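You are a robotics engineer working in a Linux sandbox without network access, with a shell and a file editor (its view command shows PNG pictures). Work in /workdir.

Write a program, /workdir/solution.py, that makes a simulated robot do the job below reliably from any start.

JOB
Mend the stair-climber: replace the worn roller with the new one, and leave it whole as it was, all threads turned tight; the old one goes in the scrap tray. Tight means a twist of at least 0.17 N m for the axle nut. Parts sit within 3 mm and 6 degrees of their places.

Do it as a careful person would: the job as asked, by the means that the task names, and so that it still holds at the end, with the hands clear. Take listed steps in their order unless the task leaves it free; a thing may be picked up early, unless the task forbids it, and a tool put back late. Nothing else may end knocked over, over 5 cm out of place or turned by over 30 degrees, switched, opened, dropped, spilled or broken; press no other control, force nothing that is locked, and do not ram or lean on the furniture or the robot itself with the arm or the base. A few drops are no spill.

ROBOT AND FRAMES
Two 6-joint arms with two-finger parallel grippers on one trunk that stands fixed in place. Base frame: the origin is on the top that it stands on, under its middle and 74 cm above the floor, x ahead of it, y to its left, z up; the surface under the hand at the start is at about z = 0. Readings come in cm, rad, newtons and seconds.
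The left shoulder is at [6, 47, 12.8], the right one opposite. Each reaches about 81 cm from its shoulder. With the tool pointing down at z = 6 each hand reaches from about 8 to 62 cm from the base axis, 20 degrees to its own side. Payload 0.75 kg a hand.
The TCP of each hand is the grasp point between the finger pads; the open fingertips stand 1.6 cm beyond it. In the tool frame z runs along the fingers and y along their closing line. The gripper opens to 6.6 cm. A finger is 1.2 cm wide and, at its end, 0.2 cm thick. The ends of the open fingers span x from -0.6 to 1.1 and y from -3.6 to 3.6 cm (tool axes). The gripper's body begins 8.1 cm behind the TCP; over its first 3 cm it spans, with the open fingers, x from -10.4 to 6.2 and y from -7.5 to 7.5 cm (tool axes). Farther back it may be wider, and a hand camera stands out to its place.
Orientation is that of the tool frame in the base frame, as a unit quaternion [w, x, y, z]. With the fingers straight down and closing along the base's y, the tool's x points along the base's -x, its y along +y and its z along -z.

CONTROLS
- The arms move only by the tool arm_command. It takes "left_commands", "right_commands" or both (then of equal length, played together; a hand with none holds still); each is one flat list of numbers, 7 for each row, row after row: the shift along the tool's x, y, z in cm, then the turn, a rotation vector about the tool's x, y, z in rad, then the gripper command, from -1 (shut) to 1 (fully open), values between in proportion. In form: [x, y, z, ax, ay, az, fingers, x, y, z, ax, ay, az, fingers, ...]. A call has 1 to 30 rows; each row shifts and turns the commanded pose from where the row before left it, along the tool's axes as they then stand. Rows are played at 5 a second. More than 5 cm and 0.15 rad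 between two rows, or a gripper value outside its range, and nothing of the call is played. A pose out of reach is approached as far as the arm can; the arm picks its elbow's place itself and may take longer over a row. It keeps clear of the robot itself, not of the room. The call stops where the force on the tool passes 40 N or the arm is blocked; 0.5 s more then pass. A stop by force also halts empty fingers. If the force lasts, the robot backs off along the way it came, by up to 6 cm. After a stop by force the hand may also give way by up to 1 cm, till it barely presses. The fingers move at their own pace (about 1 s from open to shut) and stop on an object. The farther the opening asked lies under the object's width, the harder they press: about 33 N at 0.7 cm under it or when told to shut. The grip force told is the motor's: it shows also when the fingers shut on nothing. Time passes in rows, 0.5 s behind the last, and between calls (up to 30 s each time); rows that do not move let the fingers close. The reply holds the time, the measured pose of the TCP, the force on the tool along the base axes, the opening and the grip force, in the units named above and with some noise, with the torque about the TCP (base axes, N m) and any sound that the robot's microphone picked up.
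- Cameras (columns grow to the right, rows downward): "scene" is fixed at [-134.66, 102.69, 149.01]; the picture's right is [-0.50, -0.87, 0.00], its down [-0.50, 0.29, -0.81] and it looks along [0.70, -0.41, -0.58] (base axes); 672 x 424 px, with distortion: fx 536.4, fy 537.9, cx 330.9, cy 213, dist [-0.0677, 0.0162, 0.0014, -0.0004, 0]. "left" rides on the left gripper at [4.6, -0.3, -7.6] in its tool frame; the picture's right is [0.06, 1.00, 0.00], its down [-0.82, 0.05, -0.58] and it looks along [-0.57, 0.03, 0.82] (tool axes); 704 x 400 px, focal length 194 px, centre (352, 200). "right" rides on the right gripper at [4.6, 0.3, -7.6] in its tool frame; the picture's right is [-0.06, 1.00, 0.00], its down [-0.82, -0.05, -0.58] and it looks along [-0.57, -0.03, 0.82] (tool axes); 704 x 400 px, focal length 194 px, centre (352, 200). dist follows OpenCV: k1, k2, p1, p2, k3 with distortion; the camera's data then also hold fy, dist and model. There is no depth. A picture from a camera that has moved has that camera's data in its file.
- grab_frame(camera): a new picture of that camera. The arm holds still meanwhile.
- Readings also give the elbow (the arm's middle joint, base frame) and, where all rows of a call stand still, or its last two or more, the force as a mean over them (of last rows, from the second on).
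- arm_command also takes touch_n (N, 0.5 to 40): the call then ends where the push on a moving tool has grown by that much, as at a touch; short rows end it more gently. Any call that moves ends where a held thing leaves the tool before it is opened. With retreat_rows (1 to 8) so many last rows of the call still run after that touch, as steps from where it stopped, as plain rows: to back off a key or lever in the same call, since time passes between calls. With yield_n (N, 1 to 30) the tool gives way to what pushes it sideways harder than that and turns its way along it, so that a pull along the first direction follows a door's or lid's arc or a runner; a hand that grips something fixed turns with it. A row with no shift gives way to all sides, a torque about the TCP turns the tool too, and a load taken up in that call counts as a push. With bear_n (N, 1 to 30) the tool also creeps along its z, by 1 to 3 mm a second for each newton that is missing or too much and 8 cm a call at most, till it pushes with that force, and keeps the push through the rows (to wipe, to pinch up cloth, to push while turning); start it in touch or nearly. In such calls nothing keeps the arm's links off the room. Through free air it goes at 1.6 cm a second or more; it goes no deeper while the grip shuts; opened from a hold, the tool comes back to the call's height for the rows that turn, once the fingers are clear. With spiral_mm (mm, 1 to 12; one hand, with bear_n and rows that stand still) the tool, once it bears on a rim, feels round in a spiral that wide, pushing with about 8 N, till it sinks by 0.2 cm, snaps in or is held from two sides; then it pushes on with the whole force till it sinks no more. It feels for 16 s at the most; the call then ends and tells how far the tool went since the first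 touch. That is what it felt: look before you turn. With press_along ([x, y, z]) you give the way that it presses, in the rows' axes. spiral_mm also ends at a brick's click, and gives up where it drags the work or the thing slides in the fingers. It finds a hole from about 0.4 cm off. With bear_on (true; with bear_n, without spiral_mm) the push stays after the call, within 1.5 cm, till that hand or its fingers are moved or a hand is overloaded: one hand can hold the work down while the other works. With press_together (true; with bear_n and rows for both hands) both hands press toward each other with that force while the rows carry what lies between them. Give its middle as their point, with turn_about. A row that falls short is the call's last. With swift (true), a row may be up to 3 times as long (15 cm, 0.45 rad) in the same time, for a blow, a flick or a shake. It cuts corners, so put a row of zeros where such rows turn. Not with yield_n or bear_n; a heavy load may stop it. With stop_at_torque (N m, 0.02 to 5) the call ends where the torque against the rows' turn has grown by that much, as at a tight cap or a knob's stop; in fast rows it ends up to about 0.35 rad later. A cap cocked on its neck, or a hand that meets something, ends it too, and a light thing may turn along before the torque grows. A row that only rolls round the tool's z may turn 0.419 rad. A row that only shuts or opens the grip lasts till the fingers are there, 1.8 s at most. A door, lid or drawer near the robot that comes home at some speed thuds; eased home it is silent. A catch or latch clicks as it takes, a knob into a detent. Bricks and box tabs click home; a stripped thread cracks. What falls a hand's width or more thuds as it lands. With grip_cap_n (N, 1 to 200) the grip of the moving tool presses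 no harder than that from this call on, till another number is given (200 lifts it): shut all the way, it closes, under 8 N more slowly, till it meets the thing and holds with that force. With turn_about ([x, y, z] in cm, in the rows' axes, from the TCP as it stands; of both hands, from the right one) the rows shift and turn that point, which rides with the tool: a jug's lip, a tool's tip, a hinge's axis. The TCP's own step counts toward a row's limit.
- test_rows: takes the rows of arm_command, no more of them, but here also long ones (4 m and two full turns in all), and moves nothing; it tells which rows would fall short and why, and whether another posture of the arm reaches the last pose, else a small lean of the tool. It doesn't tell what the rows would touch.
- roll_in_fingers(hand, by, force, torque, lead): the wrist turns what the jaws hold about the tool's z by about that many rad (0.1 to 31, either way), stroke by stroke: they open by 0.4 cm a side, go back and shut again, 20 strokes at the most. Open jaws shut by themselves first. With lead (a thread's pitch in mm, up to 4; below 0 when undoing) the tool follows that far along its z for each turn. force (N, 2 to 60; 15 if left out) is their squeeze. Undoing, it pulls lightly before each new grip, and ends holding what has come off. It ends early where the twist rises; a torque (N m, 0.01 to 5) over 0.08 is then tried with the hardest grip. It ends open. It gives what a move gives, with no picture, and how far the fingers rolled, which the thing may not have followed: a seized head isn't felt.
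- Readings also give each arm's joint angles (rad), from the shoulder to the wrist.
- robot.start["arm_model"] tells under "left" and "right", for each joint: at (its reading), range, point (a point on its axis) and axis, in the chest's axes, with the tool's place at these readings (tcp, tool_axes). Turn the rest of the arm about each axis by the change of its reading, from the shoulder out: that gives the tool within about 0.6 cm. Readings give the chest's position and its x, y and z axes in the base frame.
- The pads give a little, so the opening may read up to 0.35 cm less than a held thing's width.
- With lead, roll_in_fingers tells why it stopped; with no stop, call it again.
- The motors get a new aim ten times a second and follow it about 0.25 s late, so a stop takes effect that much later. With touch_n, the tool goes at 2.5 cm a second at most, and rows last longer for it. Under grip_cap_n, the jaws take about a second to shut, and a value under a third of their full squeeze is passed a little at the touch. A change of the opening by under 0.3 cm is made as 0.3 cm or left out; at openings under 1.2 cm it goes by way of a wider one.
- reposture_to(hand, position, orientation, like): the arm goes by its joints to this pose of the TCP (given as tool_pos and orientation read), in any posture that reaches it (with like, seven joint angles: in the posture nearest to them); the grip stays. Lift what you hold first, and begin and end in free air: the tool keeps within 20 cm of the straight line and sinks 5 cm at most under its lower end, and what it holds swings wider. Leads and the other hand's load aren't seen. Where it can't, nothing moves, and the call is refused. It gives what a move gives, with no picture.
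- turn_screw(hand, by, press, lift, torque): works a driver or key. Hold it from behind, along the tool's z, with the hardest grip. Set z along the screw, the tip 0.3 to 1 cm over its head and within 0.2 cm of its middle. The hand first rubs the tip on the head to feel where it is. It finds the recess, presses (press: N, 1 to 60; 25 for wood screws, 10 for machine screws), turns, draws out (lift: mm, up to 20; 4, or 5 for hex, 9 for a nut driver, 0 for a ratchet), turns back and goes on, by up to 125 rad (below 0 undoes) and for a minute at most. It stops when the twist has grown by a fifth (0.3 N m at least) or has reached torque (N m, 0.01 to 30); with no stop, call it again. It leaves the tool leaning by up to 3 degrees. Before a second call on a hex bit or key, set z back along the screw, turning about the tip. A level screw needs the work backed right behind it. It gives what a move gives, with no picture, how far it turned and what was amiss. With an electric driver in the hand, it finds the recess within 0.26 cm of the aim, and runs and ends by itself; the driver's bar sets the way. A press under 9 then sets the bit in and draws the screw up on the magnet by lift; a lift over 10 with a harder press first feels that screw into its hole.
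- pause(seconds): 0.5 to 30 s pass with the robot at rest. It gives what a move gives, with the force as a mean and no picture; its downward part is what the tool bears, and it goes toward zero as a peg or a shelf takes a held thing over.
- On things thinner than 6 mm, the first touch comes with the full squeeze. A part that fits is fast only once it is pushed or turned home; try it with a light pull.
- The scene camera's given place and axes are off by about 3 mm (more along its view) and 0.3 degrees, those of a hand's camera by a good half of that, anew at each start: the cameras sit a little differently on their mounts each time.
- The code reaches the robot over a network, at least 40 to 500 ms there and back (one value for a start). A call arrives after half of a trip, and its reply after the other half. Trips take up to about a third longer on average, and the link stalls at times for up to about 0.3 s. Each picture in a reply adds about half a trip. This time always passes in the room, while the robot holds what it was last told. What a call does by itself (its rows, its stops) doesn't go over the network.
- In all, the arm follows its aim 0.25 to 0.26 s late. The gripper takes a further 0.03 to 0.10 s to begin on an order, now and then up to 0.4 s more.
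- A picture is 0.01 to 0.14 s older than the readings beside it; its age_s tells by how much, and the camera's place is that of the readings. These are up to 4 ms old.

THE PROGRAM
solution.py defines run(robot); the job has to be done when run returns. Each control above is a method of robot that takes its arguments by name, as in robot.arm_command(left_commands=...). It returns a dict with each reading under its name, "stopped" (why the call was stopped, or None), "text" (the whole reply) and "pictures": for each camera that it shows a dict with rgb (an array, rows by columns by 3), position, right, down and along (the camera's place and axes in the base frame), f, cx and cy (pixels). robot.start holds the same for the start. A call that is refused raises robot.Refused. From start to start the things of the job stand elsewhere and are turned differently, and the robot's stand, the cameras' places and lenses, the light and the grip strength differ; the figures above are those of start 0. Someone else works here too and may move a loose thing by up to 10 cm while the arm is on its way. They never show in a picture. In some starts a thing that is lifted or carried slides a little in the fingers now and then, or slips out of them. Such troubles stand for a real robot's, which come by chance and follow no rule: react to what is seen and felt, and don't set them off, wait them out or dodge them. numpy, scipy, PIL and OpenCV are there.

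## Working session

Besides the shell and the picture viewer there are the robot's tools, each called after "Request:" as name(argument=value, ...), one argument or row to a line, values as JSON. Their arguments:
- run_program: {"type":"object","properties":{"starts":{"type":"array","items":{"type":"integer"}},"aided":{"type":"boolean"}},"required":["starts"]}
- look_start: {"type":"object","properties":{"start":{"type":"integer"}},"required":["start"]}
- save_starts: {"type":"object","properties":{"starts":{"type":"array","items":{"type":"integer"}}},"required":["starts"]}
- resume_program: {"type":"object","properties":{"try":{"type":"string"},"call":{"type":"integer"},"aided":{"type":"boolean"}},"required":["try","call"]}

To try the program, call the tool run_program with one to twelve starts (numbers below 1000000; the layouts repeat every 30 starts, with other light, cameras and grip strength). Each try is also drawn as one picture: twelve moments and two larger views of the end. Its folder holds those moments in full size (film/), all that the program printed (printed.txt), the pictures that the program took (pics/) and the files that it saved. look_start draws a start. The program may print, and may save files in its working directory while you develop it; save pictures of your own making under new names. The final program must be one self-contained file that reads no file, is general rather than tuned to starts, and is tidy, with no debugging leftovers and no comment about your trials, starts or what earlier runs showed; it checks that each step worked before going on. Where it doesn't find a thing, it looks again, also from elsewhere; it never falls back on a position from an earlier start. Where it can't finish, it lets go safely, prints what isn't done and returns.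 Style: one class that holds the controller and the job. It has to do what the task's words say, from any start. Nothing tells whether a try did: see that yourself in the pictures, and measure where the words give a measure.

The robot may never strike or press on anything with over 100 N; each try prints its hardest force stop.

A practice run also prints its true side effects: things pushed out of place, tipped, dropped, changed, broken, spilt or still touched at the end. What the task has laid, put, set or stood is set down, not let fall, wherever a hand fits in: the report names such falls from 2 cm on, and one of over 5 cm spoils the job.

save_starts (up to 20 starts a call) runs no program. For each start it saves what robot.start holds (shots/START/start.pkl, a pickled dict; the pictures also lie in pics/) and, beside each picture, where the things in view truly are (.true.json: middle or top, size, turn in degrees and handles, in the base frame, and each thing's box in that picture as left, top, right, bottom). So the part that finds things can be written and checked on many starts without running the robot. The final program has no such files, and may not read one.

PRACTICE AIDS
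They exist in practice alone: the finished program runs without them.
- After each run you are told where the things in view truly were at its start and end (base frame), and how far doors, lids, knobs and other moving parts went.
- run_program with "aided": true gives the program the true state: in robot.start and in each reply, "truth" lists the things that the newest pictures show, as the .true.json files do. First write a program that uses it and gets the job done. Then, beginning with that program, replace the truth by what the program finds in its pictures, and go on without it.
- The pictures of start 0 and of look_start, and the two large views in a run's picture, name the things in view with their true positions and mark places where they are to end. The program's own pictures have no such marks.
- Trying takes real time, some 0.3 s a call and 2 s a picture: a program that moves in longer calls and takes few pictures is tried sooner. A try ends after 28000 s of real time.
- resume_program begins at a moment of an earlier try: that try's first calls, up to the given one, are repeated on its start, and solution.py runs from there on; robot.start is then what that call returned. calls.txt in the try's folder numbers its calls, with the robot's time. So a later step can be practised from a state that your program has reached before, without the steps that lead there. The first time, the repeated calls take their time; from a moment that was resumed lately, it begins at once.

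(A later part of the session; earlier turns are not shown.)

```bash
cd /workdir && sed -n 800,1180p dev/main.py
```

```text
            cells = TABLE[patches == k]
            centre, sides, turn = cv2.minAreaRect(cells[:, :2].astype(np.float32))
            if max(sides) < 12 or min(sides) < 8:
                continue
            guess = frame((*centre, 0), (0, 0, np.radians(turn + 90 * (sides[1] > sides[0]))))
            fits = [self.fit_tray(view, guess) for view in views]
            fit = max(fits, key=lambda fit: fit.count * (fit.share > 0.5))
            if fit.share > 0.5 and fit.count > 40:
                self.tray = fit.pose
                return True
        return False

    def fit_tray(self, view, guess):
        return self.fit(view, self.shapes("tray"), guess, [2, 2, 0.15, 0.005, 0.005, 0.2], (16, 10, 6, 3, 2))

    def fit_loose(self, view, name, guess):
        """Fits a part that lies about there; the share is 0 where it does not lie at that height."""
        fit = self.fit(view, self.shapes(name), guess, [1, 1, 0.12, 0.01, 0.01, 0.15], (12, 8, 4, 2, 2))
        fit.share *= fit.count >= 12 and abs(fit.pose[2, 3] - guess[2, 3]) < 0.5
        fit.pose = frame(fit.pose[:3, 3], (0, 0, yaw_of(fit.pose)))
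        return fit

    def open_ground(self):
        return self.bare | self.on_tray(TABLE, 1) | (apart(TABLE, self.site[:3, 3]) < 9)

    def search(self, view, name, least=0.65):
        """Looks for a part all over the table and the tray; gives the poses of what fits, the clearest first."""
        part = PARTS[kind_of(name)]
        self.hide(view, sum(self.climber(), []), self.site)
        cells = np.dstack([cv2.resize(TABLE[..., k], None, fx=2, fy=2) for k in range(3)])
        cells[..., 2] = TRAY.floor * self.on_tray(cells, 0)
        alike, seen = self.sample(view, likeness(part.colour, view.image), cells + (0, 0, 0.8 * part.height))
        steps = np.arange(-20, 21) * CELL / 2
        radii = np.hypot(steps, steps[:, None])
        inner = (radii > 0.7 * part.radius) & (radii < 0.95 * part.radius)
        outer = (radii > 1.2 * part.radius + 0.3) & (radii < 1.2 * part.radius + 1)
        score = cv2.filter2D((alike * seen).astype(np.float32), -1, inner / inner.sum() - outer / outer.sum())
        peaks = (score == ndimage.maximum_filter(score, 9)) & (score > 0.35)
        open_ground = self.open_ground()
        others = [pose[:3, 3] for other, pose in self.loose.items() if other != name]
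        yaw, found = yaw_of(self.loose.get(name, np.eye(4))), []
        for point, clearness in zip(cells[peaks], score[peaks]):
            around = abs(apart(TABLE, point) - part.radius - 1.5) < CELL
            if open_ground[around].mean() < 0.75 or any(apart(point, other) < 1.5 for other in others):
                continue
            turns = (0, 0.35, -0.35, 0.7, -0.7, 1.05) if name == "plate" else (0,)
            fit = max((self.fit_loose(view, name, frame(point, (0, 0, yaw + turn))) for turn in turns),
                      key=lambda fit: fit.share)
            if fit.share > 0.2:
                again = self.fit_loose(view, name, raised(fit.pose, point[2] - fit.pose[2, 3]))
                fit = again if again.share > fit.share else fit
            if fit.share > least and self.has_colour(view, name, fit.pose):
                found.append((clearness * fit.share, fit.pose))
        return [pose for _, pose in sorted(found, key=lambda hit: -hit[0])]

    def locate(self, name):
        """Looks for a loose part from above where it last was, then from all around, and closer at what is unclear."""
        def over(pose, turn=0.0):
            return self.above(downward(pose[:3, 3], self.bearing(pose[:3, 3]) + turn), 18)

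        poses = [over(self.loose[name], turn) for turn in (0, 2.2, -2.2)] if name in self.loose else []
        poses += [downward(*lookout) for lookout in LOOKOUTS]
        doubts = []
        self.jaws(OPEN)
        while poses:
            pose = poses.pop(0)
            if not self.reaches(pose) or self.room(pose, OPEN, self.walls) < 2:
                continue
            self.travel(pose)
            view = self.snap()
            if found := self.search(view, name):
                self.loose[name] = found[0]
                return
            for doubt in self.search(view, name, 0.35)[:2]:
                if len(doubts) < 6 and all(apart(doubt[:3, 3], other[:3, 3]) > 3 for other in doubts):
                    doubts.append(doubt)
                    poses[:0] = [over(doubt), over(doubt, 1.5)]
        raise RuntimeError(f"the {name} is not to be seen")

    def on_pin(self, name):
        """Looks whether a part sits on its pin; tells how high over its seat, or None."""
        part = PARTS[kind_of(name)]
        self.mounted.discard(name)
        self.jaws(OPEN)
        self.travel(raised(self.grasp(name, self.site @ self.seat(name), self.seat_yaw(name)), 5))
        view = self.snap()
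        self.sight(view)
        seat = self.site @ self.seat(name)
        fit = max((self.fit(view, self.shapes(name), raised(seat, height), [0.08, 0.08, 0.3, 0.08, 0.08, 0.05])
                   for height in np.arange(0, part.pin - part.seat + 0.3, 0.4)), key=lambda fit: fit.share)
        miss = (inv(seat) @ fit.pose)[:3, 3]
        if fit.share < 0.55 or np.hypot(*miss[:2]) > 0.4 or not self.shows_top(view, name, fit.pose):
            return None
        self.mounted.add(name)
        return max(miss[2], 0)

    def look(self, learn=False):
        """Looks at the held part and at the climber beyond it."""
        view = self.snap()
        if self.held:
            self.look_in_hand(view)
        if not self.sight(view, learn=learn) and not self.sight(view, (12, 8, 4, 2, 2)):
            raise RuntimeError("the climber does not look as it should")
        return view

    def look_in_hand(self, view):
        shapes, tool = self.shapes(self.held.name), view.camera @ inv(self.mount)
        prior = tool @ self.held.pose
        fit = self.fit(view, shapes, prior, [0.3, 0.3, 0.1, 0.02, 0.02, 0.05])
        if fit.share < 0.75 or np.linalg.norm(gap(fit.pose, prior)[:3]) > 0.2:
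            again = self.fit(view, shapes, prior, [0.5, 0.3, 0.4, 0.1, 0.1, 0.1], (14, 10, 6, 4, 2, 2))
            between = abs((inv(tool) @ again.pose)[1, 2:]) < (0.06, 0.15)
            fit = again if again.share > fit.share + 0.08 and between.all() else fit
        if fit.share < 0.4 or not self.gripping():
            raise RuntimeError(f"the {self.held.name} is not in the fingers as it was")
        self.held.pose = inv(tool) @ fit.pose
        self.hide(view, shapes, fit.pose)

    def gripping(self):
        return -0.45 < self.width() - 2 * PARTS[kind_of(self.held.name)].radius < 0.1

    def lean(self):
        """How the hand leans when what it holds is level."""
        return -np.arcsin(self.held.pose[0, 2]) if self.held else 0.0

    def is_seated(self, view, name):
        seat = self.site @ self.seat(name)
        fit = self.fit(view, self.shapes(name), seat, [0.2, 0.2, 0.3, 0.03, 0.03, 0.03])
        miss = inv(seat) @ fit.pose
        return (fit.share > 0.45 and np.linalg.norm(miss[:3, 3]) < 0.42 and miss[2, 2] > np.cos(0.1)
                and self.shows_top(view, name, fit.pose))

    def top_pixels(self, view, name, pose):
        part = PARTS[kind_of(name)]
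        pixels, seen = self.sample(view, view.image, apply(pose, lathe([(0.77 * part.radius, part.height)])))
        return pixels[seen]

    def has_colour(self, view, name, pose):
        top = self.top_pixels(view, name, pose)
        return likeness(PARTS[kind_of(name)].colour, top).sum() > 0.3 * len(top)

    def shows_top(self, view, name, pose):
        """Tells the collar and the spacer by their colour from what lies under them, whose outline is alike."""
        if name != "collar":
            return name != "spacer" or self.has_colour(view, name, pose)
        top = self.top_pixels(view, name, pose)
        arms = np.vstack([lathe([(0.5, 7.2)], 0.57 * axle, 8) for axle in AXLES])
        plate, clear = self.sample(view, view.image, apply(self.site, arms))
        return len(top) > 0 and clear.any() and np.median(top) > min(1.85 * np.median(plate[clear]), 235)

    # ---------------------------------------------------------------------- room

    @staticmethod
    def room(pose, opening, obstacles, load=np.zeros((0, 3))):
        """The least distance of the hand and its load from obstacles, each given by a point on its top."""
        fingers = [(x, side * (opening / 2 + y), z) for side in (-1, 1) for x, y, z in
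                   ((0.2, 0.2, 1.7), (0.2, 0.6, 0.3), (1.2, 0.9, -1), (-1, 0.9, -1), (1.8, 1.4, -2.8),
                    (-1.6, 1.4, -2.8), (2.2, 2, -4.5), (-2.2, 2, -4.5), (2.3, 2.2, -6.5), (-2.3, 2.2, -6.5))]
        body = [box((-2, 0, 2), np.linspace(-7.5, 7.5, 9), (-8.1,)), box((4, 6.2), (-1, 1), (-7.3,)),
                box(np.linspace(-10.4, -4, 5), (-2.8, -1, 1, 2.8), (-8.5,))]
        near = obstacles[apart(obstacles, pose[:3, 3]) < 18]
        between = apply(pose, np.vstack([fingers, *body, load]))[:, None] - near
        between[..., 2] = np.maximum(between[..., 2], 0)
        return np.sqrt((between ** 2).sum(-1).min(initial=100))

    @staticmethod
    def points(shapes):
        return np.vstack([cloud[::3] for cloud, _, _ in shapes])

    def obstacles(self, but=None):
        x, y = TRAY.length, TRAY.width
        rim = np.vstack([box(np.linspace(-x, x, 18), (-y, y), (TRAY.height,)),
                         box((-x, x), np.linspace(-y, y, 13), (TRAY.height,))])
        shapes = placed(self.site, sum(self.climber(), []))
        for name, pose in self.loose.items():
            shapes += placed(pose, self.shapes(name)) if name != but else []
        return np.vstack([self.walls + (0, 0, 3), apply(self.tray, rim), self.points(shapes)])

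    def choose_hold(self, name, point, obstacles, leans, wish=None):
        """The yaw near the wish and the first of these leans with room for the hand around a part, and that room."""
        bearing = self.bearing(point)
        wish = bearing if wish is None else wish
        opening = min(2 * PARTS[kind_of(name)].radius + 1.5, OPEN)
        beyond = frame((np.cos(bearing), np.sin(bearing), 2))
        best = Data(room=-np.inf)
        for lean in leans:
            choices = []
            for turn in np.radians(np.arange(-180, 180, 15)):
                pose = self.grasp(name, frame(point), wish + turn, lean)
                room = min(self.room(pose, opening, obstacles), self.room(pose, opening, self.mast) - self.berth)
                if abs(wrap(wish + turn - bearing)) < 2.7 and room > best.room + 0.2:
                    choices.append(Data(yaw=wish + turn, lean=lean, room=room, pose=pose,
                                        cost=0.1 * abs(turn) - min(room, 2.5)))
            choices.sort(key=lambda choice: choice.cost)
            best = next((c for c in choices if self.reaches(beyond @ c.pose) and self.reaches(c.pose)), best)
            if best.room > 1.5:
                break
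        return best

    def choose_place(self, name):
        """A bare place for setting a part down, with leeway all around, and the hand's yaw there."""
        def size(other):
            return 6.5 if other == "plate" else PARTS[kind_of(other)].radius

        taken = [(pose[:3, 3], size(other)) for other, pose in self.loose.items() if other != name]
        if name != "plate" and "plate" in self.mounted and self.plate_place is not None:
            taken.append((self.plate_place, size("plate")))
        free = ndimage.distance_transform_edt(self.bare & ~self.on_tray(TABLE, 0)) * CELL
        reach, away = apart(TABLE, self.chain.points[0]), apart(TABLE, self.site[:3, 3])
        margin = np.min([free - size(name) - 1.5, away - size(name) - 10.5, reach - 19, 52 - reach,
                         TABLE[..., 0] - size(name) + 1,
                         *(apart(TABLE, point) - radius - size(name) - 2.3 for point, radius in taken)], axis=0)
        walls = self.walls[apart(self.walls, self.chain.points[0]) > 17]
        leeway = np.minimum(cKDTree(walls[:, :2]).query(TABLE[..., :2])[0], 57 - reach)
        cost = 0.5 * away - 3 * np.minimum(margin, 1.5) - 1.5 * np.minimum(leeway, 15)
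        obstacles = self.obstacles(but=name)
        for point in TABLE[margin > 0][np.argsort(cost[margin > 0])][:900:3]:
            hold = self.choose_hold(name, point, obstacles, [self.lean()])
            if hold.room > 1.8:
                return point, hold.yaw
        raise RuntimeError(f"there is no room for the {name}")

    def stroke_range(self, point):
        """The longest range of the wrist in which the hand can turn at this point."""
        angles = np.arange(-2.85, 2.9, 0.15)
        clear = [self.room(downward(point, self.bearing(point) - a), 3.4, self.walls) > 1.8 for a in angles]
        runs, count = ndimage.label(clear)
        if not count:
            raise RuntimeError("there is no room to turn the nut")
        best = angles[runs == 1 + np.argmax(np.bincount(runs)[1:])]
        return best[0], best[-1]

    # -------------------------------------------------------------------- survey

    def survey(self, _):
        """Finds the climber, learns the arm's errors around it and maps the table."""
        if self.hand == "left":
            self.move(downward((24, 47, 26), 0))
            self.use_arm("right")
        for lookout in LOOKOUTS:
            self.travel(downward(*lookout))
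            view = self.snap()
            if self.calibrate_mount(view) and self.find_climber(view):
                self.travel(downward(self.site[:3, 3] + (0, 0, 19), 1.3))
                views = [view, self.snap()]
                if self.find_climber(views[-1]):
                    break
        else:
            raise RuntimeError("the climber is not to be seen")
        hub = self.site[:3, 3]
        near = [(hub + (0, 0, SAFE), 2.2), (hub + (0, -6, SAFE), 1.3), (hub + (0, 0, SAFE), 0.35)]
        for point, yaw in near + [LOOKOUTS[k] for k in (3, 1, 4, 2)]:
            self.travel(downward(point, yaw))
            views.append(self.snap())
            self.sight(views[-1], (10, 7, 4, 2, 2), learn=True)
        if len(self.sightings) < 4:
            raise RuntimeError("the climber was not seen well enough")
        for view in views:
            view.camera = self.modelled(view.q, self.errors)[0] @ self.mount
        self.map_table(views)
        if not self.find_tray(views):
            self.locate_tray()
        self.raise_walls()
        found = [pose for view in views[::-1] for pose in self.search(view, "roller")]
        if found:
            self.loose["roller"] = max(found, key=lambda a: sum(apart(a[:3, 3], b[:3, 3]) < 1.5 for b in found))
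        else:
            self.locate("roller")
        self.bare |= apart(TABLE, self.loose["roller"][:3, 3]) < 4.5
        self.raise_walls()
        self.plate_place = self.choose_place("plate")[0]

    def touch_cap(self):
        """Sets the nearly shut fingertips on the top of the cap."""
        top = self.site[:3, 3] + (0, 0, PARTS["cap"].seat + PARTS["cap"].height + TIP)
        goal = downward(top, self.seat_yaw("cap")) @ frame((-0.23, 0, 0))
        self.travel(raised(goal, 2.5))
        self.look()
        self.jaws(0.4)
        self.glide(raised(goal, 0.8))
        self.settle(goal, 0.1)
        if not self.touch_down(1.6):
            raise RuntimeError("the cap was not felt")

    def gauge_fingers(self, _):
        """Finds by touch how far the fingertips are from the camera, which a picture tells only roughly."""
        self.touch_cap()
        self.look()
        error = apply(self.tool_pose(), (0, 0, TIP))[2] - PARTS["cap"].seat - PARTS["cap"].height + 0.06
        self.rise(pace=1.0)
        if abs(error) > 0.7:
            raise RuntimeError("the cap was not felt where it is seen")
        ray = (0.23, 0, TIP) - self.mount[:3, 3]
        shift = frame(-ray * error / ray[2])
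        self.mount = shift @ self.mount
        self.sightings = [(q, seen @ inv(shift)) for q, seen in self.sightings]
        self.learn_errors()

    def locate_tray(self):
        views = []
        for point, yaw in (LOOKOUTS[3], ((13, 4, 19), 1.4), ((20, 2, 19), 2.2), *LOOKOUTS[:3]):
            self.travel(downward(point, yaw))
            views.append(self.snap())
            if self.held:
                self.look_in_hand(views[-1])
            if self.find_tray(views):
                return
        raise RuntimeError("the tray is not to be seen")

    # ------------------------------------------------------------------ handling

    @staticmethod
    def grasp(name, pose, yaw, lean=0.0):
        """The tool's pose for holding a part that is at this pose."""
        tips = pose[:3, 3] + (0, 0, PARTS[kind_of(name)].hold + 0.5 * abs(lean))
        return downward(tips, yaw, lean) @ frame((0 if kind_of(name) == "nut" else -0.1, 0, -TIP))

    def straddle(self, name, pose, yaw, find, lean=0.0):
        """Brings the open fingers down around a part; find looks at it and tells its pose."""
        part = PARTS[kind_of(name)]
        self.jaws(2 * part.radius + 1.5)
        self.travel(raised(self.grasp(name, pose, yaw, lean), max(part.height, 1.6) + 0.8))
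        pose = find(pose, True)
        self.glide(self.grasp(name, pose, yaw, lean))
        pose = find(pose, False)
        goal = self.grasp(name, pose, yaw, lean)
        for _ in range(3):
            self.settle(goal, 0.08 if kind_of(name) == "nut" else 0.15)
            miss = self.offset(goal)[0]
            if miss[2] < 0.27:
                break
            self.lift(miss[2] - 0.1)
        if np.linalg.norm(self.offset(goal)[0]) > 0.45:
            raise RuntimeError(f"the fingers did not get around the {name}")
        return pose

    def grip(self, name, pose):
        self.jaws(0)
        if name != "plate":
            pose = frame(pose[:3, 3], (0, 0, yaw_of(self.tool_pose())))
        self.held = Data(name=name, pose=inv(self.tool_pose()) @ pose)
        self.held.pose[1, 3] = 0
        if not self.gripping():
            self.let_go()
            raise RuntimeError(f"the fingers missed the {name}")

    def let_go(self):
        self.relax()
        self.jaws(2 * PARTS[kind_of(self.held.name)].radius + 1.2)
        self.held = None

    def seat_yaw(self, name):
        """The hand's yaw for a part on the climber: beside the shaft the fingers close across the star's arm."""
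        point = (self.site @ self.seat(name))[:3, 3] + (0, 0, 2)
        if name in ("cap", "collar", "plate"):
            yaws = self.bearing(point) + np.radians(np.arange(-150, 151, 15))
            return min(yaws, key=lambda yaw: (0.1 * abs(yaw - self.bearing(point))
                                              - min(self.room(downward(point, yaw), 5, self.walls), 2.5)))
        inward = np.arctan2(*(self.site[:3, 3] - point)[1::-1])
        return min((inward, inward + np.pi), key=lambda yaw: abs(wrap(yaw - self.bearing(point))))

    def height_over_seat(self):
        return (inv(self.site @ self.seat(self.held.name)) @ self.tool_pose() @ self.held.pose)[2, 3]

    def unmount(self, name, height=0.0):
        """Takes a part off the climber, where it sits at this height over its seat."""
        def find(_, learn):
            self.look(learn)
            return raised(self.site @ self.seat(name), height)

        part, seat = PARTS[kind_of(name)], self.site @ self.seat(name)
        if name not in self.tight and (height > 0.3 or kind_of(name) == "nut"):
            self.mounted.discard(name)
        if kind_of(name) == "nut":
            height = 0.15
            low, high = self.stroke_range(self.grasp(name, seat, 0)[:3, 3])
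            yaw = self.bearing(seat[:3, 3]) - np.clip(0, low, high)
            self.unscrew(name, self.straddle(name, raised(seat, height), yaw, find), low, high)
        else:
            self.grip(name, self.straddle(name, raised(seat, height), self.seat_yaw(name), find))
        if name == "cap":
```

```bash
cd /workdir && sed -n 1180,1570p dev/main.py
```

```text
        if name == "cap":
            self.pull_cap()
        self.mounted.discard(name)
        self.loose[name] = frame(seat[:3, 3] * (1, 1, 0), (0, 0, yaw_of(seat)))
        self.rise(part.pin + part.hold + TIP + 1.5, pace=0.6)
        self.look()

    def pull_cap(self):
        start, height = self.command.copy(), self.tool_pose()[2, 3]
        for force in range(4, 36, 3):
            self.play([start - self.push(force)])
            if self.tool_pose()[2, 3] > height + 0.25:
                self.cap_is_fast = False
                return
        self.let_go()
        raise RuntimeError("the cap does not come off")

    def stroke(self, start, end, **options):
        """Takes a new grip on the nut and turns it from one angle of the wrist to another."""
        self.jaws(3.4)
        self.roll(start)
        self.jaws(0)
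        if abs(self.width() - 2.3) > 0.3:
            raise RuntimeError("the fingers missed the nut")
        self.roll(end, **options)

    def unscrew(self, name, seat, low, high):
        """Undoes a nut so that it comes free in the middle of a stroke, and lifts it a little."""
        self.tight.discard(name)
        way = self.thread[name] - (high - low) / 2
        count = int(np.ceil(way / (high - low)))
        for _ in range(count):
            self.stroke(high, high - way / count)
            self.thread[name] -= way / count
            if apply(inv(seat) @ self.tool_pose(), (0, 0, TIP))[2] < 0.3:
                self.jaws(3.4)
                self.lift(0.25)
                self.relax()
        self.mounted.discard(name)
        self.thread[name] = 0
        for _ in range(6):
            self.stroke(high, low)
            self.grip(name, raised(seat, 0.45))
            self.lift(0.5)
            self.look()
            if self.height_over_seat() > 0.8:
                return
            self.touch_down(0.8)
            self.let_go()
        raise RuntimeError("the nut does not come off")

    def pick(self, name):
        """Takes a part from the table."""
        def find(pose, _):
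            fit = self.fit_loose(self.snap(), name, pose)
            if fit.share < (0.4 if apart(fit.pose[:3, 3], pose[:3, 3]) < 0.25 else 0.55):
                raise RuntimeError(f"the {name} is not where it was seen")
            self.loose[name] = fit.pose
            return fit.pose

        pose = self.loose[name]
        wish = self.seat_yaw(name) + yaw_of(pose) - yaw_of(self.site) if name == "plate" else None
        hold = self.choose_hold(name, pose[:3, 3], self.obstacles(but=name), (0, 0.25, -0.25, 0.45, -0.45), wish)
        if hold.room < 0.05:
            raise RuntimeError(f"there is no room to take the {name}")
        self.grip(name, self.straddle(name, pose, hold.yaw, find, hold.lean))
        self.rise(7, pace=1.0)
        self.look_in_hand(self.snap())

    def holding(self, pose, yaw):
        """The tool's pose that holds the part at this pose; a round part is turned to suit the hand's yaw."""
        if yaw is not None:
            pose = frame(pose[:3, 3], (0, 0, yaw_of(downward((0, 0, 0), yaw) @ self.held.pose)))
        return pose @ inv(self.held.pose)

    def park(self):
        """Sets the held part down on the table."""
        name = self.held.name
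        part = PARTS[kind_of(name)]
        for _ in range(4):
            point, yaw = self.choose_place(name)
            self.travel(self.holding(frame(point + (0, 0, 5)), yaw))
            view = self.snap()
            self.look_in_hand(view)
            alike, seen = self.sample(view, np.maximum(likeness("wood", view.image), view.image.min(-1) > 200), TABLE)
            taken = ndimage.binary_opening(seen & (alike < 0.5), disc(1))
            taken &= apart(TABLE, point) < (6.5 if name == "plate" else part.radius + 1)
            if taken.sum() < 6:
                break
            self.bare &= ~ndimage.binary_dilation(taken, disc(2))
        self.glide(self.holding(frame(point + (0, 0, 0.45)), yaw))
        if not self.touch_down(1.8):
            raise RuntimeError("the table was not felt")
        pose = self.tool_pose() @ self.held.pose
        self.loose[name] = frame(pose[:3, 3], (0, 0, yaw_of(pose)))
        self.let_go()
        self.rise(part.height + TIP + 2.5, pace=1.0)
        fit = self.fit_loose(self.snap(), name, self.loose[name])
        if fit.share < 0.55:
            raise RuntimeError(f"the {name} does not stand where it was put")
        self.loose[name] = fit.pose

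    def tray_poses(self):
        """Poses over the tray and in it for the held roller. The hand leans outward as far as reach demands."""
        obstacles, choices = self.obstacles(but="worn"), []
        places = apply(self.tray, box(np.linspace(-4.6, 4.6, 9), (-1.5, 0, 1.5), (0,)))
        tyre = apply(self.held.pose, self.shapes("worn")[0][0])
        for lean in np.radians([0, 10, 20, 28, 35, 40, 45]):
            for place in places:
                goal = downward(place, self.bearing(place), lean)
                goal[:3, 3] += place - apply(goal, tyre).mean(0)
                goal = raised(goal, TRAY.floor - apply(goal, tyre)[:, 2].min())
                back = downward(place, self.bearing(place))[:3, 0] * lean
                poses = [frame(back * share + (0, 0, rise)) @ goal
                         for share, rise in ((8, SAFE - goal[2, 3]), (2, 4.5), (0, 0))]
                room = min(self.room(pose, 6.2, obstacles) for pose in poses)
                if room > 0.6 and all(self.reaches(pose) for pose in poses):
                    choices.append((min(room, 1.5) - 1.2 * lean - 0.02 * apart(place, self.tray[:3, 3]), poses))
            if choices and max(choice[0] for choice in choices) > 1.3 - 1.2 * lean:
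                break
        if not choices:
            raise RuntimeError("the tray is out of reach")
        return max(choices, key=lambda choice: choice[0])[1]

    def scrap(self):
        """Lays the held roller in the tray."""
        for _ in range(4):
            high, over, goal = self.tray_poses()
            self.travel(high)
            self.move(over, rest=2)
            view = self.snap()
            self.look_in_hand(view)
            fit = self.fit_tray(view, self.tray)
            moved = apart(fit.pose[:3, 3], self.tray[:3, 3])
            if fit.share > 0.45 and moved < 1:
                break
            self.move(high)
            self.locate_tray()
        else:
            raise RuntimeError("the tray is not where it was seen")
        self.glide(frame((*gap(fit.pose, self.tray)[:2], 0.6)) @ goal)
        self.touch_down(1.5)
        self.loose["worn"] = frame((*(self.tool_pose() @ self.held.pose)[:2, 3], TRAY.floor))
        self.relax()
        self.jaws(6.2)
        self.held = None
        self.move(over, high, pace=1.5)
        self.jaws(OPEN)
        if not any(self.on_tray(pose[:3, 3], -1.5) for pose in self.search(self.snap(), "worn")):
            raise RuntimeError("the worn roller is not seen in the tray")

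    def over_seat(self, height, yaw):
        """The tool's pose that holds the part level at this height over its seat."""
        name = self.held.name
        return self.holding(raised(self.site @ self.seat(name), height), None if name == "plate" else yaw)

    def line_up(self, yaw):
        """Brings the held part over its pin and down to just above the edge that it has to pass."""
        part = PARTS[kind_of(self.held.name)]
        self.travel(self.over_seat(part.pin - part.seat + 1.3, yaw))
        self.look(learn=True)
        for edge in sorted({part.pin, part.edge}, reverse=True):
            self.glide(self.over_seat(edge - part.seat + 0.3, yaw))
            for _ in range(3):
                self.look()
                goal = self.over_seat(self.height_over_seat(), yaw)
                if np.hypot(*self.offset(goal)[0][:2]) < (0.08 if edge == part.edge else 0.2):
                    break
                self.settle(goal, 0.05)

    def feel_around(self, radius):
        """Circles with the wrist while the part bears on an edge; tells whether it dropped in."""
        centre, height = self.command.copy(), self.tool_pose()[2, 3]
        jacobian = self.offset(self.tool_pose())[1]
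        for half in (0, np.pi):
            commands = []
            for a in half + np.arange(1, 7) * np.pi / 6:
                step = np.zeros(6)
                step[3:] = (radius * np.sin(a) / jacobian[1, 3], radius * np.cos(a) / jacobian[0, 4],
                            0.12 * radius * np.sin(3 * a))
                commands.append(centre + step)
            self.play(commands, rest=0)
            if self.tool_pose()[2, 3] < height - 0.2:
                break
        self.play([centre])
        self.way[3:] = 0
        return self.tool_pose()[2, 3] < height - 0.15

    def sink(self, yaw, depth):
        """Slides the held part down its pin to this height over the seat; tells whether it got there."""
        radius = 0.15
        for _ in range(30):
            height = self.height_over_seat()
            if height < depth + 0.12:
                return True
            if self.heave(-0.5) > -0.15:
                if height < depth + 0.3:
                    return True
                radius += 0.1
                if radius > 0.8:
                    return False
                if not self.feel_around(radius):
                    continue
            radius = 0.15
            if self.height_over_seat() > depth + 0.8 and self.tool_pose()[2, 2] > -np.cos(0.015):
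                self.move(self.over_seat(self.height_over_seat() - 0.4, yaw), pace=0.4, rest=0, free=False)
        return False

    def slide_on(self, name):
        """Slides the held part onto its pin and lets go of it."""
        yaw = self.seat_yaw(name)
        self.line_up(yaw)
        if not self.sink(yaw, 0.3 if name == "cap" else 0):
            raise RuntimeError(f"the {name} does not go on")
        if name == "cap":
            self.press(25)
        else:
            self.touch_down(0.4)
        self.let_go()

    def press(self, most):
        """Presses on the cap harder and harder, till it snaps home or the force reads this much."""
        start, floor = self.command.copy(), self.tool_pose()[2, 3] - 0.5
        for force in np.arange(2, 26, 2.0):
            if self.cap_is_fast or self.load() > most or self.tool_pose()[2, 3] < floor:
                break
            self.play([start + self.push(force)])
        self.relax()

    def press_home(self):
        """Presses on the cap's top with the fingertips, which bear more than a grip on its sides."""
        self.touch_cap()
        self.press(34)
        self.rise(SAFE + 1)
        self.jaws(OPEN)
        if not self.cap_is_fast:
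            raise RuntimeError("the cap does not snap home")

    def screw_on(self, name):
        """Sets the held nut on its stud and turns it till it is tight."""
        point = self.over_seat(0.6, 0)[:3, 3]
        low, high = self.stroke_range(point)
        self.line_up(self.bearing(point) - low)
        if not self.touch_down(0.8):
            raise RuntimeError("the stud was not felt")
        self.roll(high)
        self.look()
        miss = inv(self.site @ self.seat(name)) @ self.tool_pose() @ self.held.pose
        if np.hypot(*miss[:2, 3]) > 0.2:
            self.roll(low)
            raise RuntimeError("the nut did not catch")
        self.let_go()
        excess = self.tool_pose()[2, 3] - TIP - PARTS["nut"].seat - 0.9
        if excess > 0.2:
            self.glide(raised(self.tool_pose(), -excess))
            self.relax()
        thread, free = self.thread, [0.03]
        thread[name] = high - low
        while thread[name] < THREAD - 4:
            sweep = min(high - low, THREAD - 3.9 - thread[name])
            self.stroke(low, low + sweep, stop_at_torque=0.2)
            if self.reading["stopped"]:
                break
            free.append(self.twist())
            thread[name] += sweep
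        turned, snug = thread[name], None
        while turned < THREAD + 25:
            if self.command[5] > high - 0.25:
                self.stroke(low, low + 0.1)
            step = 0.25 if snug is None else 0.08
            self.roll(self.command[5] + step)
            turned += step
            thread[name] = min(turned, THREAD)
            twist = self.twist() - np.median(free)
            if twist < 0.1:
                snug = None
                free.append(self.twist())
            elif snug is None:
                snug = turned
            if twist > TWIST or (snug and turned > snug + 0.7 and twist > 0.2):
                self.relax()
                self.jaws(3.6)
                if turned < THREAD - 12:
                    raise RuntimeError("the nut is cocked")
                self.tight.add(name)
                return
        raise RuntimeError("the nut does not get tight")

    # ----------------------------------------------------------------------- job

    def take_off(self, name, again):
        if not self.held:
            height = self.on_pin(name) if again else 0.0
            if height is not None:
                self.unmount(name, height)
            else:
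                self.locate(name)
                if self.on_tray(self.loose[name][:3, 3], 0) == (name == "worn"):
                    return
                self.pick(name)
        if name == "worn":
            self.scrap()
        else:
            self.park()

    def put_on(self, name, again):
        if not self.held:
            height = self.on_pin(name) if again else None
            if height is None:
                if again:
                    self.locate(name)
                self.pick(name)
            elif height > 0.42 or name in self.thread.keys() - self.tight:
                self.unmount(name, height)
        if abs(self.lean()) > 0.15:
            self.park()
            self.pick(name)
        if self.held:
            if kind_of(name) == "nut":
                self.screw_on(name)
            else:
                self.slide_on(name)
            self.mounted.add(name)
            self.rise(max(PARTS[kind_of(name)].seat + 5.5, 11), pace=1.0)
            if not self.is_seated(self.look(), name):
                raise RuntimeError(f"the {name} is not in its place")
        if name == "cap" and not self.cap_is_fast:
            self.press_home()
        self.loose.pop(name, None)

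    def square_up(self, _):
        """Turns the star back to where it stood: the nuts' twist drags it to the end of its play."""
        def find(*_):
            self.look()
            return self.site @ self.seat("plate")

        self.straddle("plate", self.site @ self.seat("plate"), self.seat_yaw("plate"), find)
        self.jaws(0)
        for _ in range(5):
            self.look()
            if abs(yaw_of(self.star)) < 0.009:
                break
            self.roll(self.command[5] + 0.8 * yaw_of(self.star))
        self.relax()
        self.jaws(4.5)
        self.rise(13, pace=1.0)

    def recover(self):
        """Gets the hand clear after a trouble."""
        if self.held and not self.gripping():
            name, self.held = self.held.name, None
            self.loose[name] = frame((*self.tool_pose()[:2, 3], 0), (0, 0, yaw_of(self.loose.get(name, self.site))))
        if not self.held and self.opening == 0:
            self.relax()
            self.jaws(self.width() + 1.2)
        self.rise(pace=1.0)

    def persist(self, task, step):
        """Tries a step till it works; tells whether it did."""
        for attempt in range(6):
            try:
                if attempt:
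                    self.recover()
                step(attempt > 0)
                return True
            except (RuntimeError, self.robot.Refused) as trouble:
                print(f"{task}: {trouble}")
        return False

    def withdraw(self, again):
        """Sets down what the hand still holds and draws it back."""
        if self.held and not again:
            self.park()
        elif self.held:
            self.touch_down(SAFE)
            self.let_go()
        self.travel(downward(*LOOKOUTS[1]))

    def mend(self):
        steps = [("find the things", self.survey), ("gauge the fingers", self.gauge_fingers)]
        steps += [(f"take off the {name}", partial(self.take_off, name)) for name in TAKE_OFF]
        steps += [(f"put on the {name}", partial(self.put_on, name)) for name in PUT_ON]
        steps.insert(-2, ("square up the star", self.square_up))
        while steps and self.persist(*steps[0]):
            steps.pop(0)
        self.persist("draw back", self.withdraw)
        print("Not done: " + ", ".join(task for task, _ in steps) if steps else "The stair-climber is mended.")


def run(robot):
    Mender(robot).mend()
```

```bash
cd /workdir && cat dev/wrap.py dev/off.py dev/drop.py dev/mkdrop.py
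```

```text
# ======================= development harness (not part of the final program)
import pickle as _pk, time as _time, os as _os, traceback as _tb, sys as _sys
np.set_printoptions(suppress=True, linewidth=200, precision=2)
rad = np.radians
class _Rec:
    def __init__(s, robot):
        s._r = robot; s.start = robot.start; s.Refused = robot.Refused; s.n = 0; s.log = open('log.txt', 'w'); s.raw = open('raw.txt', 'w'); s.truth = robot.start.get('truth'); s.t0 = _time.time(); s.m = None; s.clock = robot.start['clock']
    def say(s, *a): print(f'[{s.n}]', *a, file=s.log, flush=True)
    def __getattr__(s, name):
        def call(**kw):
            r = getattr(s._r, name)(**kw); s.n += 1
            if r.get('truth'): s.truth = r['truth']
            if name not in ('grab_frame',):
                s.clock = r.get('clock', s.clock)
                known = ('clock', 'left', 'right_', 'right joints', 'chest', 'head', 'stops so')
                extra = [l for l in r['text'].split('\n') if not l.startswith(known)]
                if extra or r['stopped'] or name != 'arm_command': s.say('  !', name, {k: v for k, v in kw.items() if 'commands' not in k}, extra)
            return r
        return call
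def say(*a): REC.say(*a)
def truth(name): return [(t['centre'], t['yaw'], t['tilt']) for t in (REC.truth or []) if name in t['name'] and 'centre' in t]
def _state(m): return {k: v for k, v in vars(m).items() if k not in ('robot', 'reading')}
def _line(m):
    p = m.tool_pose(); r = m.reading; h = m.hand; s = p if m.site is None else inv(m.site) @ p
    t = f"tip {apply(s, (0, 0, TIP))} ax {np.degrees(s[:2, 2]).round(1)} j6 {m.q[5]:.2f} lag {np.round((m.command - m.q) * 1e3).astype(int)} F {r[h + '_wrist_force']} Tz {r[h + '_torque'][2]} w {r[h + '_width']}"
    if m.held:
        q = inv(m.site @ m.seat(m.held.name)) @ p @ m.held.pose
        if np.hypot(*q[:2, 3]) < 2: t += f" PART {(q[:3, 3] * 10).round(1)} {np.degrees(q[:2, 2]).round(1)}" + (f" yaw {np.degrees(yaw_of(q)):.1f}" if m.held.name == 'plate' else '')
    return t
def _short(x):
    if isinstance(x, np.ndarray): return str(x[:3, 3]) if x.shape == (4, 4) else str(x) if x.size < 7 else '..'
    if isinstance(x, (float, np.floating)): return f'{x:.2f}'
    if isinstance(x, (list, tuple)): return '(' + ','.join(_short(v) for v in x[:4]) + ')'
    if isinstance(x, (str, int, bool, np.bool_)) or x is None: return str(x)
    return '_'
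def harness(robot):
    global REC
    REC = _Rec(robot); _os.makedirs('v', exist_ok=True)
    snap0, send0, fit0 = Mender.snap, Mender.send, Mender.fit
    def snap(self):
        v = snap0(self); d = dict(vars(v)); d['image'] = None; d['mask'] = None
        cv2.imwrite(f'v/{REC.n:04d}.png', v.image.astype('u1')[..., ::-1])
        st = _state(self); st.pop('sightings'); st.pop('walls'); st.pop('mast'); st['bare'] = None if self.bare is None else np.packbits(self.bare)
        _pk.dump(dict(view=d, state=st, truth=REC.truth), open(f'v/{REC.n:04d}.pkl', 'wb'))
        return v
    def send(self, rows, **o):
        try: return send0(self, rows, **o)
        finally:
            f = _sys._getframe(1); names = []
            while f and len(names) < 4:
                if f.f_code.co_name not in ('play', 'traced'): names.append(f.f_code.co_name)
                f = f.f_back
            print(f'[{REC.n}] {REC.clock}', '<'.join(names[:3]), _line(self), file=REC.raw, flush=True)
    def fit(self, view, shapes, prior, *a, **k):
        f = fit0(self, view, shapes, prior, *a, **k); who = _sys._getframe(1).f_code.co_name
        if _sys._getframe(2).f_code.co_name != 'search' and who not in ('find_climber',):
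            g = gap(f.pose, prior); print(f'[{REC.n}]    fit {who} {f.share:.2f} {f.count} d {(g[:3] * 10).round(1)} {np.degrees(g[3:]).round(1)}', file=REC.raw, flush=True)
        return f
    Mender.snap, Mender.send, Mender.fit = snap, send, fit
    def trace(name, state):
        f0 = getattr(Mender, name)
        def traced(self, *a, **k):
            try: r = f0(self, *a, **k)
            except Exception as e:
                say('  X', name, _short(a), repr(e)[:150]); raise
            if name == 'look_in_hand': say('  held', self.held.name, (self.held.pose[:3, 3] * 10).round(1), np.degrees(self.held.pose[:2, 2]).round(1))
            else: say(name, _short(a), '->', _short(r), _line(self) if state else '')
            if name in ('survey', 'take_off', 'put_on'): save_state(self, name + (a[0] if name != 'survey' else ''))
            return r
        setattr(Mender, name, traced)
    for name in TRACE.split():
        if hasattr(Mender, name.rstrip('*')): trace(name.rstrip('*'), name.endswith('*'))
    return REC
TRACE = '''survey take_off put_on find_climber find_tray locate locate_tray choose_place stroke_range straddle* grip* unscrew* pull_cap* look_in_hand
 scrap on_pin tray_poses line_up* feel_around* sink* press* press_home* screw_on* is_seated touch_down* recover square_up* gauge_fingers* touch_cap*'''
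def save_state(m, tag):
    _pk.dump((REC.n, _state(m)), open(f'state_{tag}.pkl', 'wb')); say('STATE', tag, 'real', round(_time.time() - REC.t0), 'clock', m.reading['clock'])
def load_state(robot, path):
    m = Mender(robot) if 'arm_model' in robot.start and 'left' in robot.start.get('pictures', {}) else Mender.__new__(Mender)
    n, d = _pk.load(open(path, 'rb')); vars(m).update(d); m.robot = robot; m.reading = robot.start; REC.n = n
    return m
_run0 = run
def run(robot):
    try: _run0(harness(robot))
    except Exception as e:
        say(_tb.format_exc()); print('ENDED', repr(e)[:200])
import sys,pickle,glob,numpy as np,cv2
sys.path.insert(0,'/workdir/dev')
from main import *
np.set_printoptions(suppress=True,linewidth=200,precision=2)
def state(run,tag):
    m=Mender.__new__(Mender); vars(m).update(pickle.load(open(f'/workdir/runs/{run}/state_{tag}.pkl','rb'))[1]); return m
def load(run,n):
    d=pickle.load(open(f'/workdir/runs/{run}/v/{n:04d}.pkl','rb')); v=Data(**d['view'])
    v.image=cv2.imread(f'/workdir/runs/{run}/v/{n:04d}.png')[...,::-1].astype('f4').copy()
    m=Mender.__new__(Mender)
    if 'state' in d:
        vars(m).update(d['state']); m.sightings=[]
        if m.bare is not None:
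            b=np.unpackbits(m.bare)>0; w=TABLE.shape[1]; b=b[:len(b)//w*w].reshape(-1,w); m.bare=np.vstack([np.zeros((TABLE.shape[0]-len(b),w),bool),b])
    else: m.mount=d['mount']; m.site=d['site']; m.mounted=d['mounted']; m.worn=d['worn']; m.star=np.eye(4); m.held=None; m.loose={}
    m.mask_fingers(v); return m,v,d
def edges(m,v,shapes,pose):
    P=[];G=[]
    for c,s,n,_ in m.visible(v,shapes,inv(v.camera)@pose):
        p=m.project(v,s); o,w=m.find_edges(v,p,n,c,2); P.append(p); G.append((abs(o)<1)&(w>0.2))
    if not P: return []
    P=np.vstack(P); G=np.concatenate(G); return [(P[G],(0,255,0)),(P[~G],(255,0,255))]
def show(v,pts,box=None,sc=4):
    if box is None:
        P=np.vstack([p for p,c in pts]); c=(P.min(0)+P.max(0))/2; box=(int(np.clip(c[0]-65,0,574)),int(np.clip(c[1]-65,0,270)),130,130)
    x,y,w,h=box; im=cv2.resize(v.image[y:y+h,x:x+w].astype('u1')[...,::-1],None,fx=sc,fy=sc,interpolation=cv2.INTER_CUBIC)
    for P,col in pts:
        for u,t in P: cv2.circle(im,(int(round((u-x+0.5)*sc-0.5)),int(round((t-y+0.5)*sc-0.5))),1,col,-1)
    return im
def grid(ims,cols,out='/workdir/m.png'):
    ims=list(ims)+[ims[0]*0]*(-len(ims)%cols); cv2.imwrite(out,np.vstack([np.hstack(ims[k:k+cols]) for k in range(0,len(ims),cols)]))
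def topview(m,marks=(),sc=3):
    im=np.where(m.bare[...,None],np.array([120,170,200]),np.array([60,60,60])).astype('u1')[::-1,::-1]; im=cv2.resize(im,None,fx=sc,fy=sc,interpolation=0)
    def px(p): return int((41.75-p[1])*2*sc),int((51.75-p[0])*2*sc)
    for p in m.obstacles(): cv2.circle(im,px(p),1,(0,0,255) if p[2]>12 else (255,100,0),-1)
    for p,r,yaw in marks:
        cv2.circle(im,px(p),int(r*2*sc),(0,160,0),2)
        if yaw is not None: cv2.line(im,px(p),px(np.array(p[:2])+4*np.array([np.cos(yaw),np.sin(yaw)])),(0,0,0),1)
    return im


# ======================= forced drops (test only)
_play0, _grip0 = Mender.play, Mender.grip
_D = Data(armed=None, done=set(), plan=None)
def _variant(robot):
    p = np.array(robot.start['right_tool_pos'] + robot.start['left_tool_pos'])
    return min(VARIANTS, key=lambda v: np.linalg.norm(p - v[0]))[1]
def _grip(self, name, pose):
    _grip0(self, name, pose)
    phase = 'off' if pose[2, 3] > 2.5 else 'on'
    key = (phase, name)
    _D.armed = (key, self.tool_pose()[:3, 3].copy(), _D.plan[key]) if key in _D.plan and key not in _D.done else None
def _play(self, commands=(), rest=1):
    if _D.armed and self.held and len(commands):
        key, at, (kind, size) = _D.armed
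        for k, c in enumerate(commands):
            p = self.tool_pose(c)[:3, 3]
            if (p[2] - at[2] if kind == 'lift' else apart(p, at)) > size:
                _D.armed = None; _D.done.add(key)
                _play0(self, commands[:k + 1], 0)
                self.opening = min(self.width() + 0.7, OPEN); _play0(self, rest=3); self.opening = 0; _play0(self, rest=3)
                self.snap(); say('DROP', key, kind, size, self.tool_pose()[:3, 3])
                self.command, self.way = self.q + self.bias, np.zeros(6)
                raise RuntimeError('forced drop')
    return _play0(self, commands, rest)
Mender.play, Mender.grip = _play, _grip
_run1 = run
def run(robot):
    v = _variant(robot); _D.plan = v['plan']
    if v.get('short'): PUT_ON[:] = []; Mender.square_up = lambda s, a: None
    if v.get('lean'):
        c0 = Mender.choose_hold; todo = dict(zip(PUT_ON, v['lean']))
        def c(self, name, point, obstacles, leans, wish=None):
            if len(leans) > 1 and name in todo:
                h = c0(self, name, point, obstacles, [todo.pop(name)], wish); say('LEAN', name, vars(h).get('lean'), h.room)
                if h.room > 0.8: return h
            return c0(self, name, point, obstacles, leans, wish)
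        Mender.choose_hold = c
    _run1(robot)
import pickle,sys
def build(V):
    out=[]
    for s,v in V.items():
        st=pickle.load(open(f'/workdir/shots/{s%30}/start.pkl','rb')); out.append((list(st['right_tool_pos'])+list(st['left_tool_pos']),v))
    src=''.join(open('/workdir/dev/'+f).read() for f in ('main.py','wrap.py','drop.py'))
    open('/workdir/solution.py','w').write(src+'\nVARIANTS = '+repr(out)+'\n')
    for o in out: print(o[0])
OFF=["cap", "collar", "nut0", "nut1", "nut2", "plate", "spacer", "worn"]
ON=["roller", "spacer", "plate", "nut0", "nut1", "nut2", "collar", "cap"]
```

```bash
cd /workdir && ls runs/026_start49 | head -30; grep -h "jaws<stroke" runs/026_start40/raw.txt | head -30 | cut -c1-170
```

```text
calls.txt
film
film.png
log.txt
pics
printed.txt
raw.txt
solution.py
state_survey.pkl
state_take_offcap.pkl
state_take_offcollar.pkl
state_take_offnut0.pkl
state_take_offnut1.pkl
state_take_offnut2.pkl
state_take_offplate.pkl
state_take_offspacer.pkl
v
[105] 132.7 jaws<stroke<unscrew tip [5.26 0.03 7.75] ax [0.2 0.5] j6 -0.08 lag [  0 -18  -1   3   1  -2] F [5.1, 8.8, 0.4] Tz 0.03 w 3.43
[107] 136.2 jaws<stroke<unscrew tip [5.21 0.04 7.83] ax [0.1 0.4] j6 2.85 lag [ -1 -18   2   2  -1  -1] F [1.2, 2.9, -0.5] Tz 0.04 w 2.31
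[109] 140.5 jaws<stroke<unscrew tip [5.15 0.15 7.99] ax [0.2 0.7] j6 -2.42 lag [ -2 -16   4   2  -1  -4] F [3.4, 4.5, -0.2] Tz 0.04 w 3.43
[111] 144.9 jaws<stroke<unscrew tip [5.2  0.13 8.06] ax [0.3 0.7] j6 2.85 lag [ -2 -15   5   2  -1   2] F [0.4, 0.5, 0.5] Tz 0.01 w 2.31
[113] 149.3 jaws<stroke<unscrew tip [5.25 0.1  8.15] ax [0.4 0.8] j6 -2.41 lag [ -1 -12   3   4   0 -11] F [-0.4, -1.3, -1.6] Tz -0.02 w 3.43
[115] 153.8 jaws<stroke<unscrew tip [5.2  0.01 8.12] ax [0.4 0.6] j6 2.85 lag [ -2 -11   0   4  -2  -2] F [-4.4, -8.0, -1.0] Tz -0.01 w 2.35
[117] 158.3 jaws<stroke<unscrew tip [5.15 0.12 8.17] ax [0.5 0.7] j6 -2.42 lag [ -3 -11   1   5   0  -9] F [-0.7, -1.9, -2.3] Tz -0.03 w 3.43
[119] 162.7 jaws<stroke<unscrew tip [5.22 0.1  8.17] ax [0.5 0.8] j6 2.85 lag [ -3 -11   0   5   2  -4] F [0.4, 0.2, -0.5] Tz 0.07 w 2.35
[121] 167.0 jaws<stroke<unscrew tip [5.21 0.09 8.26] ax [0.4 0.9] j6 -2.42 lag [ -1 -10   2   3   0  -2] F [-3.5, -5.9, -3.3] Tz -0.02 w 3.43
[123] 171.4 jaws<stroke<unscrew tip [5.25 0.21 8.43] ax [0.5 1.1] j6 2.85 lag [-2 -9  6  2  0  3] F [2.5, 3.5, 2.9] Tz 0.05 w 2.35
[125] 175.8 jaws<stroke<unscrew tip [5.34 0.14 8.45] ax [0.8 1. ] j6 -2.42 lag [-1 -8  5  7  0 -5] F [4.1, 4.1, 0.8] Tz 0.01 w 3.43
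[127] 180.2 jaws<stroke<unscrew tip [5.22 0.06 8.34] ax [0.6 0.8] j6 2.85 lag [-3 -8  1  6 -1 -2] F [-4.7, -6.0, -0.1] Tz 0.01 w 2.35
[129] 184.5 jaws<stroke<unscrew tip [5.15 0.13 8.39] ax [0.3 1. ] j6 -2.42 lag [-2 -7  2  0 -1 -6] F [-3.4, -5.5, -2.2] Tz 0.02 w 3.43
[131] 189.1 jaws<stroke<unscrew tip [5.26 0.17 8.49] ax [0.6 1.1] j6 2.85 lag [-2 -7  4  3  1  0] F [7.1, 11.6, 6.9] Tz 0.03 w 2.35
[166] 234.8 jaws<stroke<unscrew tip [-2.68  4.34  7.78] ax [-0.3 -0.2] j6 -0.08 lag [ -2 -28  -7   5   4  -3] F [1.9, 7.8, -1.2] Tz -0.05 w 3.43
[168] 238.2 jaws<stroke<unscrew tip [-2.67  4.38  8.11] ax [-0.3 -0. ] j6 2.85 lag [ -2 -26   1   5  -2  -4] F [-1.9, -4.7, 0.2] Tz -0.06 w 2.35
[170] 242.6 jaws<stroke<unscrew tip [-2.64  4.44  8.26] ax [-0.1  0.2] j6 -2.42 lag [ -3 -23   1   7   0  -6] F [4.5, 14.7, 1.8] Tz 0.0 w 3.43
[172] 247.3 jaws<stroke<unscrew tip [-2.64  4.45  8.28] ax [-0.1  0.3] j6 2.86 lag [ -3 -21  -3   6   4  -6] F [5.4, 16.1, 1.2] Tz 0.04 w 2.35
[174] 251.8 jaws<stroke<unscrew tip [-2.57  4.5   8.46] ax [0.2 0.5] j6 -2.42 lag [ -3 -20   1  10   3  -5] F [5.2, 14.8, 2.6] Tz -0.02 w 3.43
[176] 256.6 jaws<stroke<unscrew tip [-2.61  4.45  8.46] ax [0.1 0.5] j6 2.85 lag [ -3 -18  -3   8   4  -5] F [-0.2, -1.0, 0.4] Tz 0.0 w 2.31
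[178] 261.0 jaws<stroke<unscrew tip [-2.62  4.47  8.75] ax [0.  0.7] j6 -2.42 lag [ -2 -15   3   7  -2  -6] F [-2.4, -7.3, -3.6] Tz -0.05 w 3.43
[180] 265.4 jaws<stroke<unscrew tip [-2.6   4.49  8.55] ax [0.1 0.8] j6 2.85 lag [ -3 -14  -6   7   9  -2] F [5.6, 17.0, 4.2] Tz 0.04 w 2.31
[182] 269.9 jaws<stroke<unscrew tip [-2.61  4.48  8.71] ax [0.1 0.7] j6 -2.42 lag [ -3 -14  -1   8   3  -5] F [4.0, 10.6, 2.4] Tz -0.02 w 3.4
[184] 274.2 jaws<stroke<unscrew tip [-2.61  4.52  8.88] ax [0.1 0.9] j6 2.85 lag [ -2 -13   3   5   0  -2] F [2.8, 7.1, 2.3] Tz 0.02 w 2.31
[186] 278.6 jaws<stroke<unscrew tip [-2.58  4.48  8.97] ax [0.3 0.8] j6 -2.42 lag [ -3 -12   4  10  -3  -5] F [-3.2, -7.9, -2.6] Tz -0.02 w 3.4
[188] 283.2 jaws<stroke<unscrew tip [-2.56  4.53  9.22] ax [0.1 1. ] j6 2.85 lag [ -2 -12  12   6  -8  -2] F [-3.5, -10.1, -4.2] Tz 0.05 w 0.0
[211] 314.4 jaws<stroke<unscrew tip [-2.59  4.42  7.99] ax [-0.2 -0.5] j6 -0.08 lag [-4  4  4  7 -1 -4] F [-5.5, -16.2, -3.2] Tz -0.04 w 3.37
[213] 317.8 jaws<stroke<unscrew tip [-2.57  4.42  7.77] ax [-0.2 -0.5] j6 2.85 lag [-3  2 -1  7  6 -3] F [-1.9, -6.5, -0.1] Tz 0.04 w 2.35
[215] 322.2 jaws<stroke<unscrew tip [-2.66  4.49  7.79] ax [-0.1 -0.5] j6 -2.42 lag [-5  2  0  8  6 -9] F [2.2, 6.8, 3.4] Tz -0.02 w 3.43
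[217] 326.6 jaws<stroke<unscrew tip [-2.56  4.43  7.74] ax [-0.2 -0.6] j6 2.85 lag [-3  0  1  7  4 -4] F [-2.9, -7.8, 0.0] Tz 0.01 w 2.35
```

```bash
cd /workdir && cat dev/t32.py; cd dev && python t32.py 2>&1 | tail -20 | cut -c1-200
```

```text
import re,sys,glob,numpy as np
pat=re.compile(r'\[(\d+)\]   held (\w+) \[([^\]]*)\] \[([^\]]*)\]')
NOM=dict(cap=20,collar=19,nut=21.3,plate=23.5,spacer=18.7,roller=21.5,worn=21.5)
for d in sorted(sum([glob.glob(f'/workdir/runs/{r}_*') for r in sys.argv[1:]],[])):
    try: L=open(d+'/log.txt').read().split('\n')
    except: continue
    last=None; out=[]
    for l in L:
        if '] grip (' in l: last=None
        if 'left the tool' in l and '!' in l: out.append(('SLIP',l[:5],last and last[0]))
        m=pat.match(l)
        if not m or 'LEAN' in '\n'.join(L): continue
        p=np.array(m[3].split()+m[4].split(),float); n=m[2]
        ref=last[1] if last and last[0]==n else np.array([p[0],0,NOM[n.rstrip('012')],0,0])
        if abs(p[2]-ref[2])>2.6 or abs(p[3]-ref[3])>4: out.append((m[1],n,(p-ref).round(1)[[0,2,3]].tolist()))
        last=n,p
    if out: print(d[-11:],out)
```

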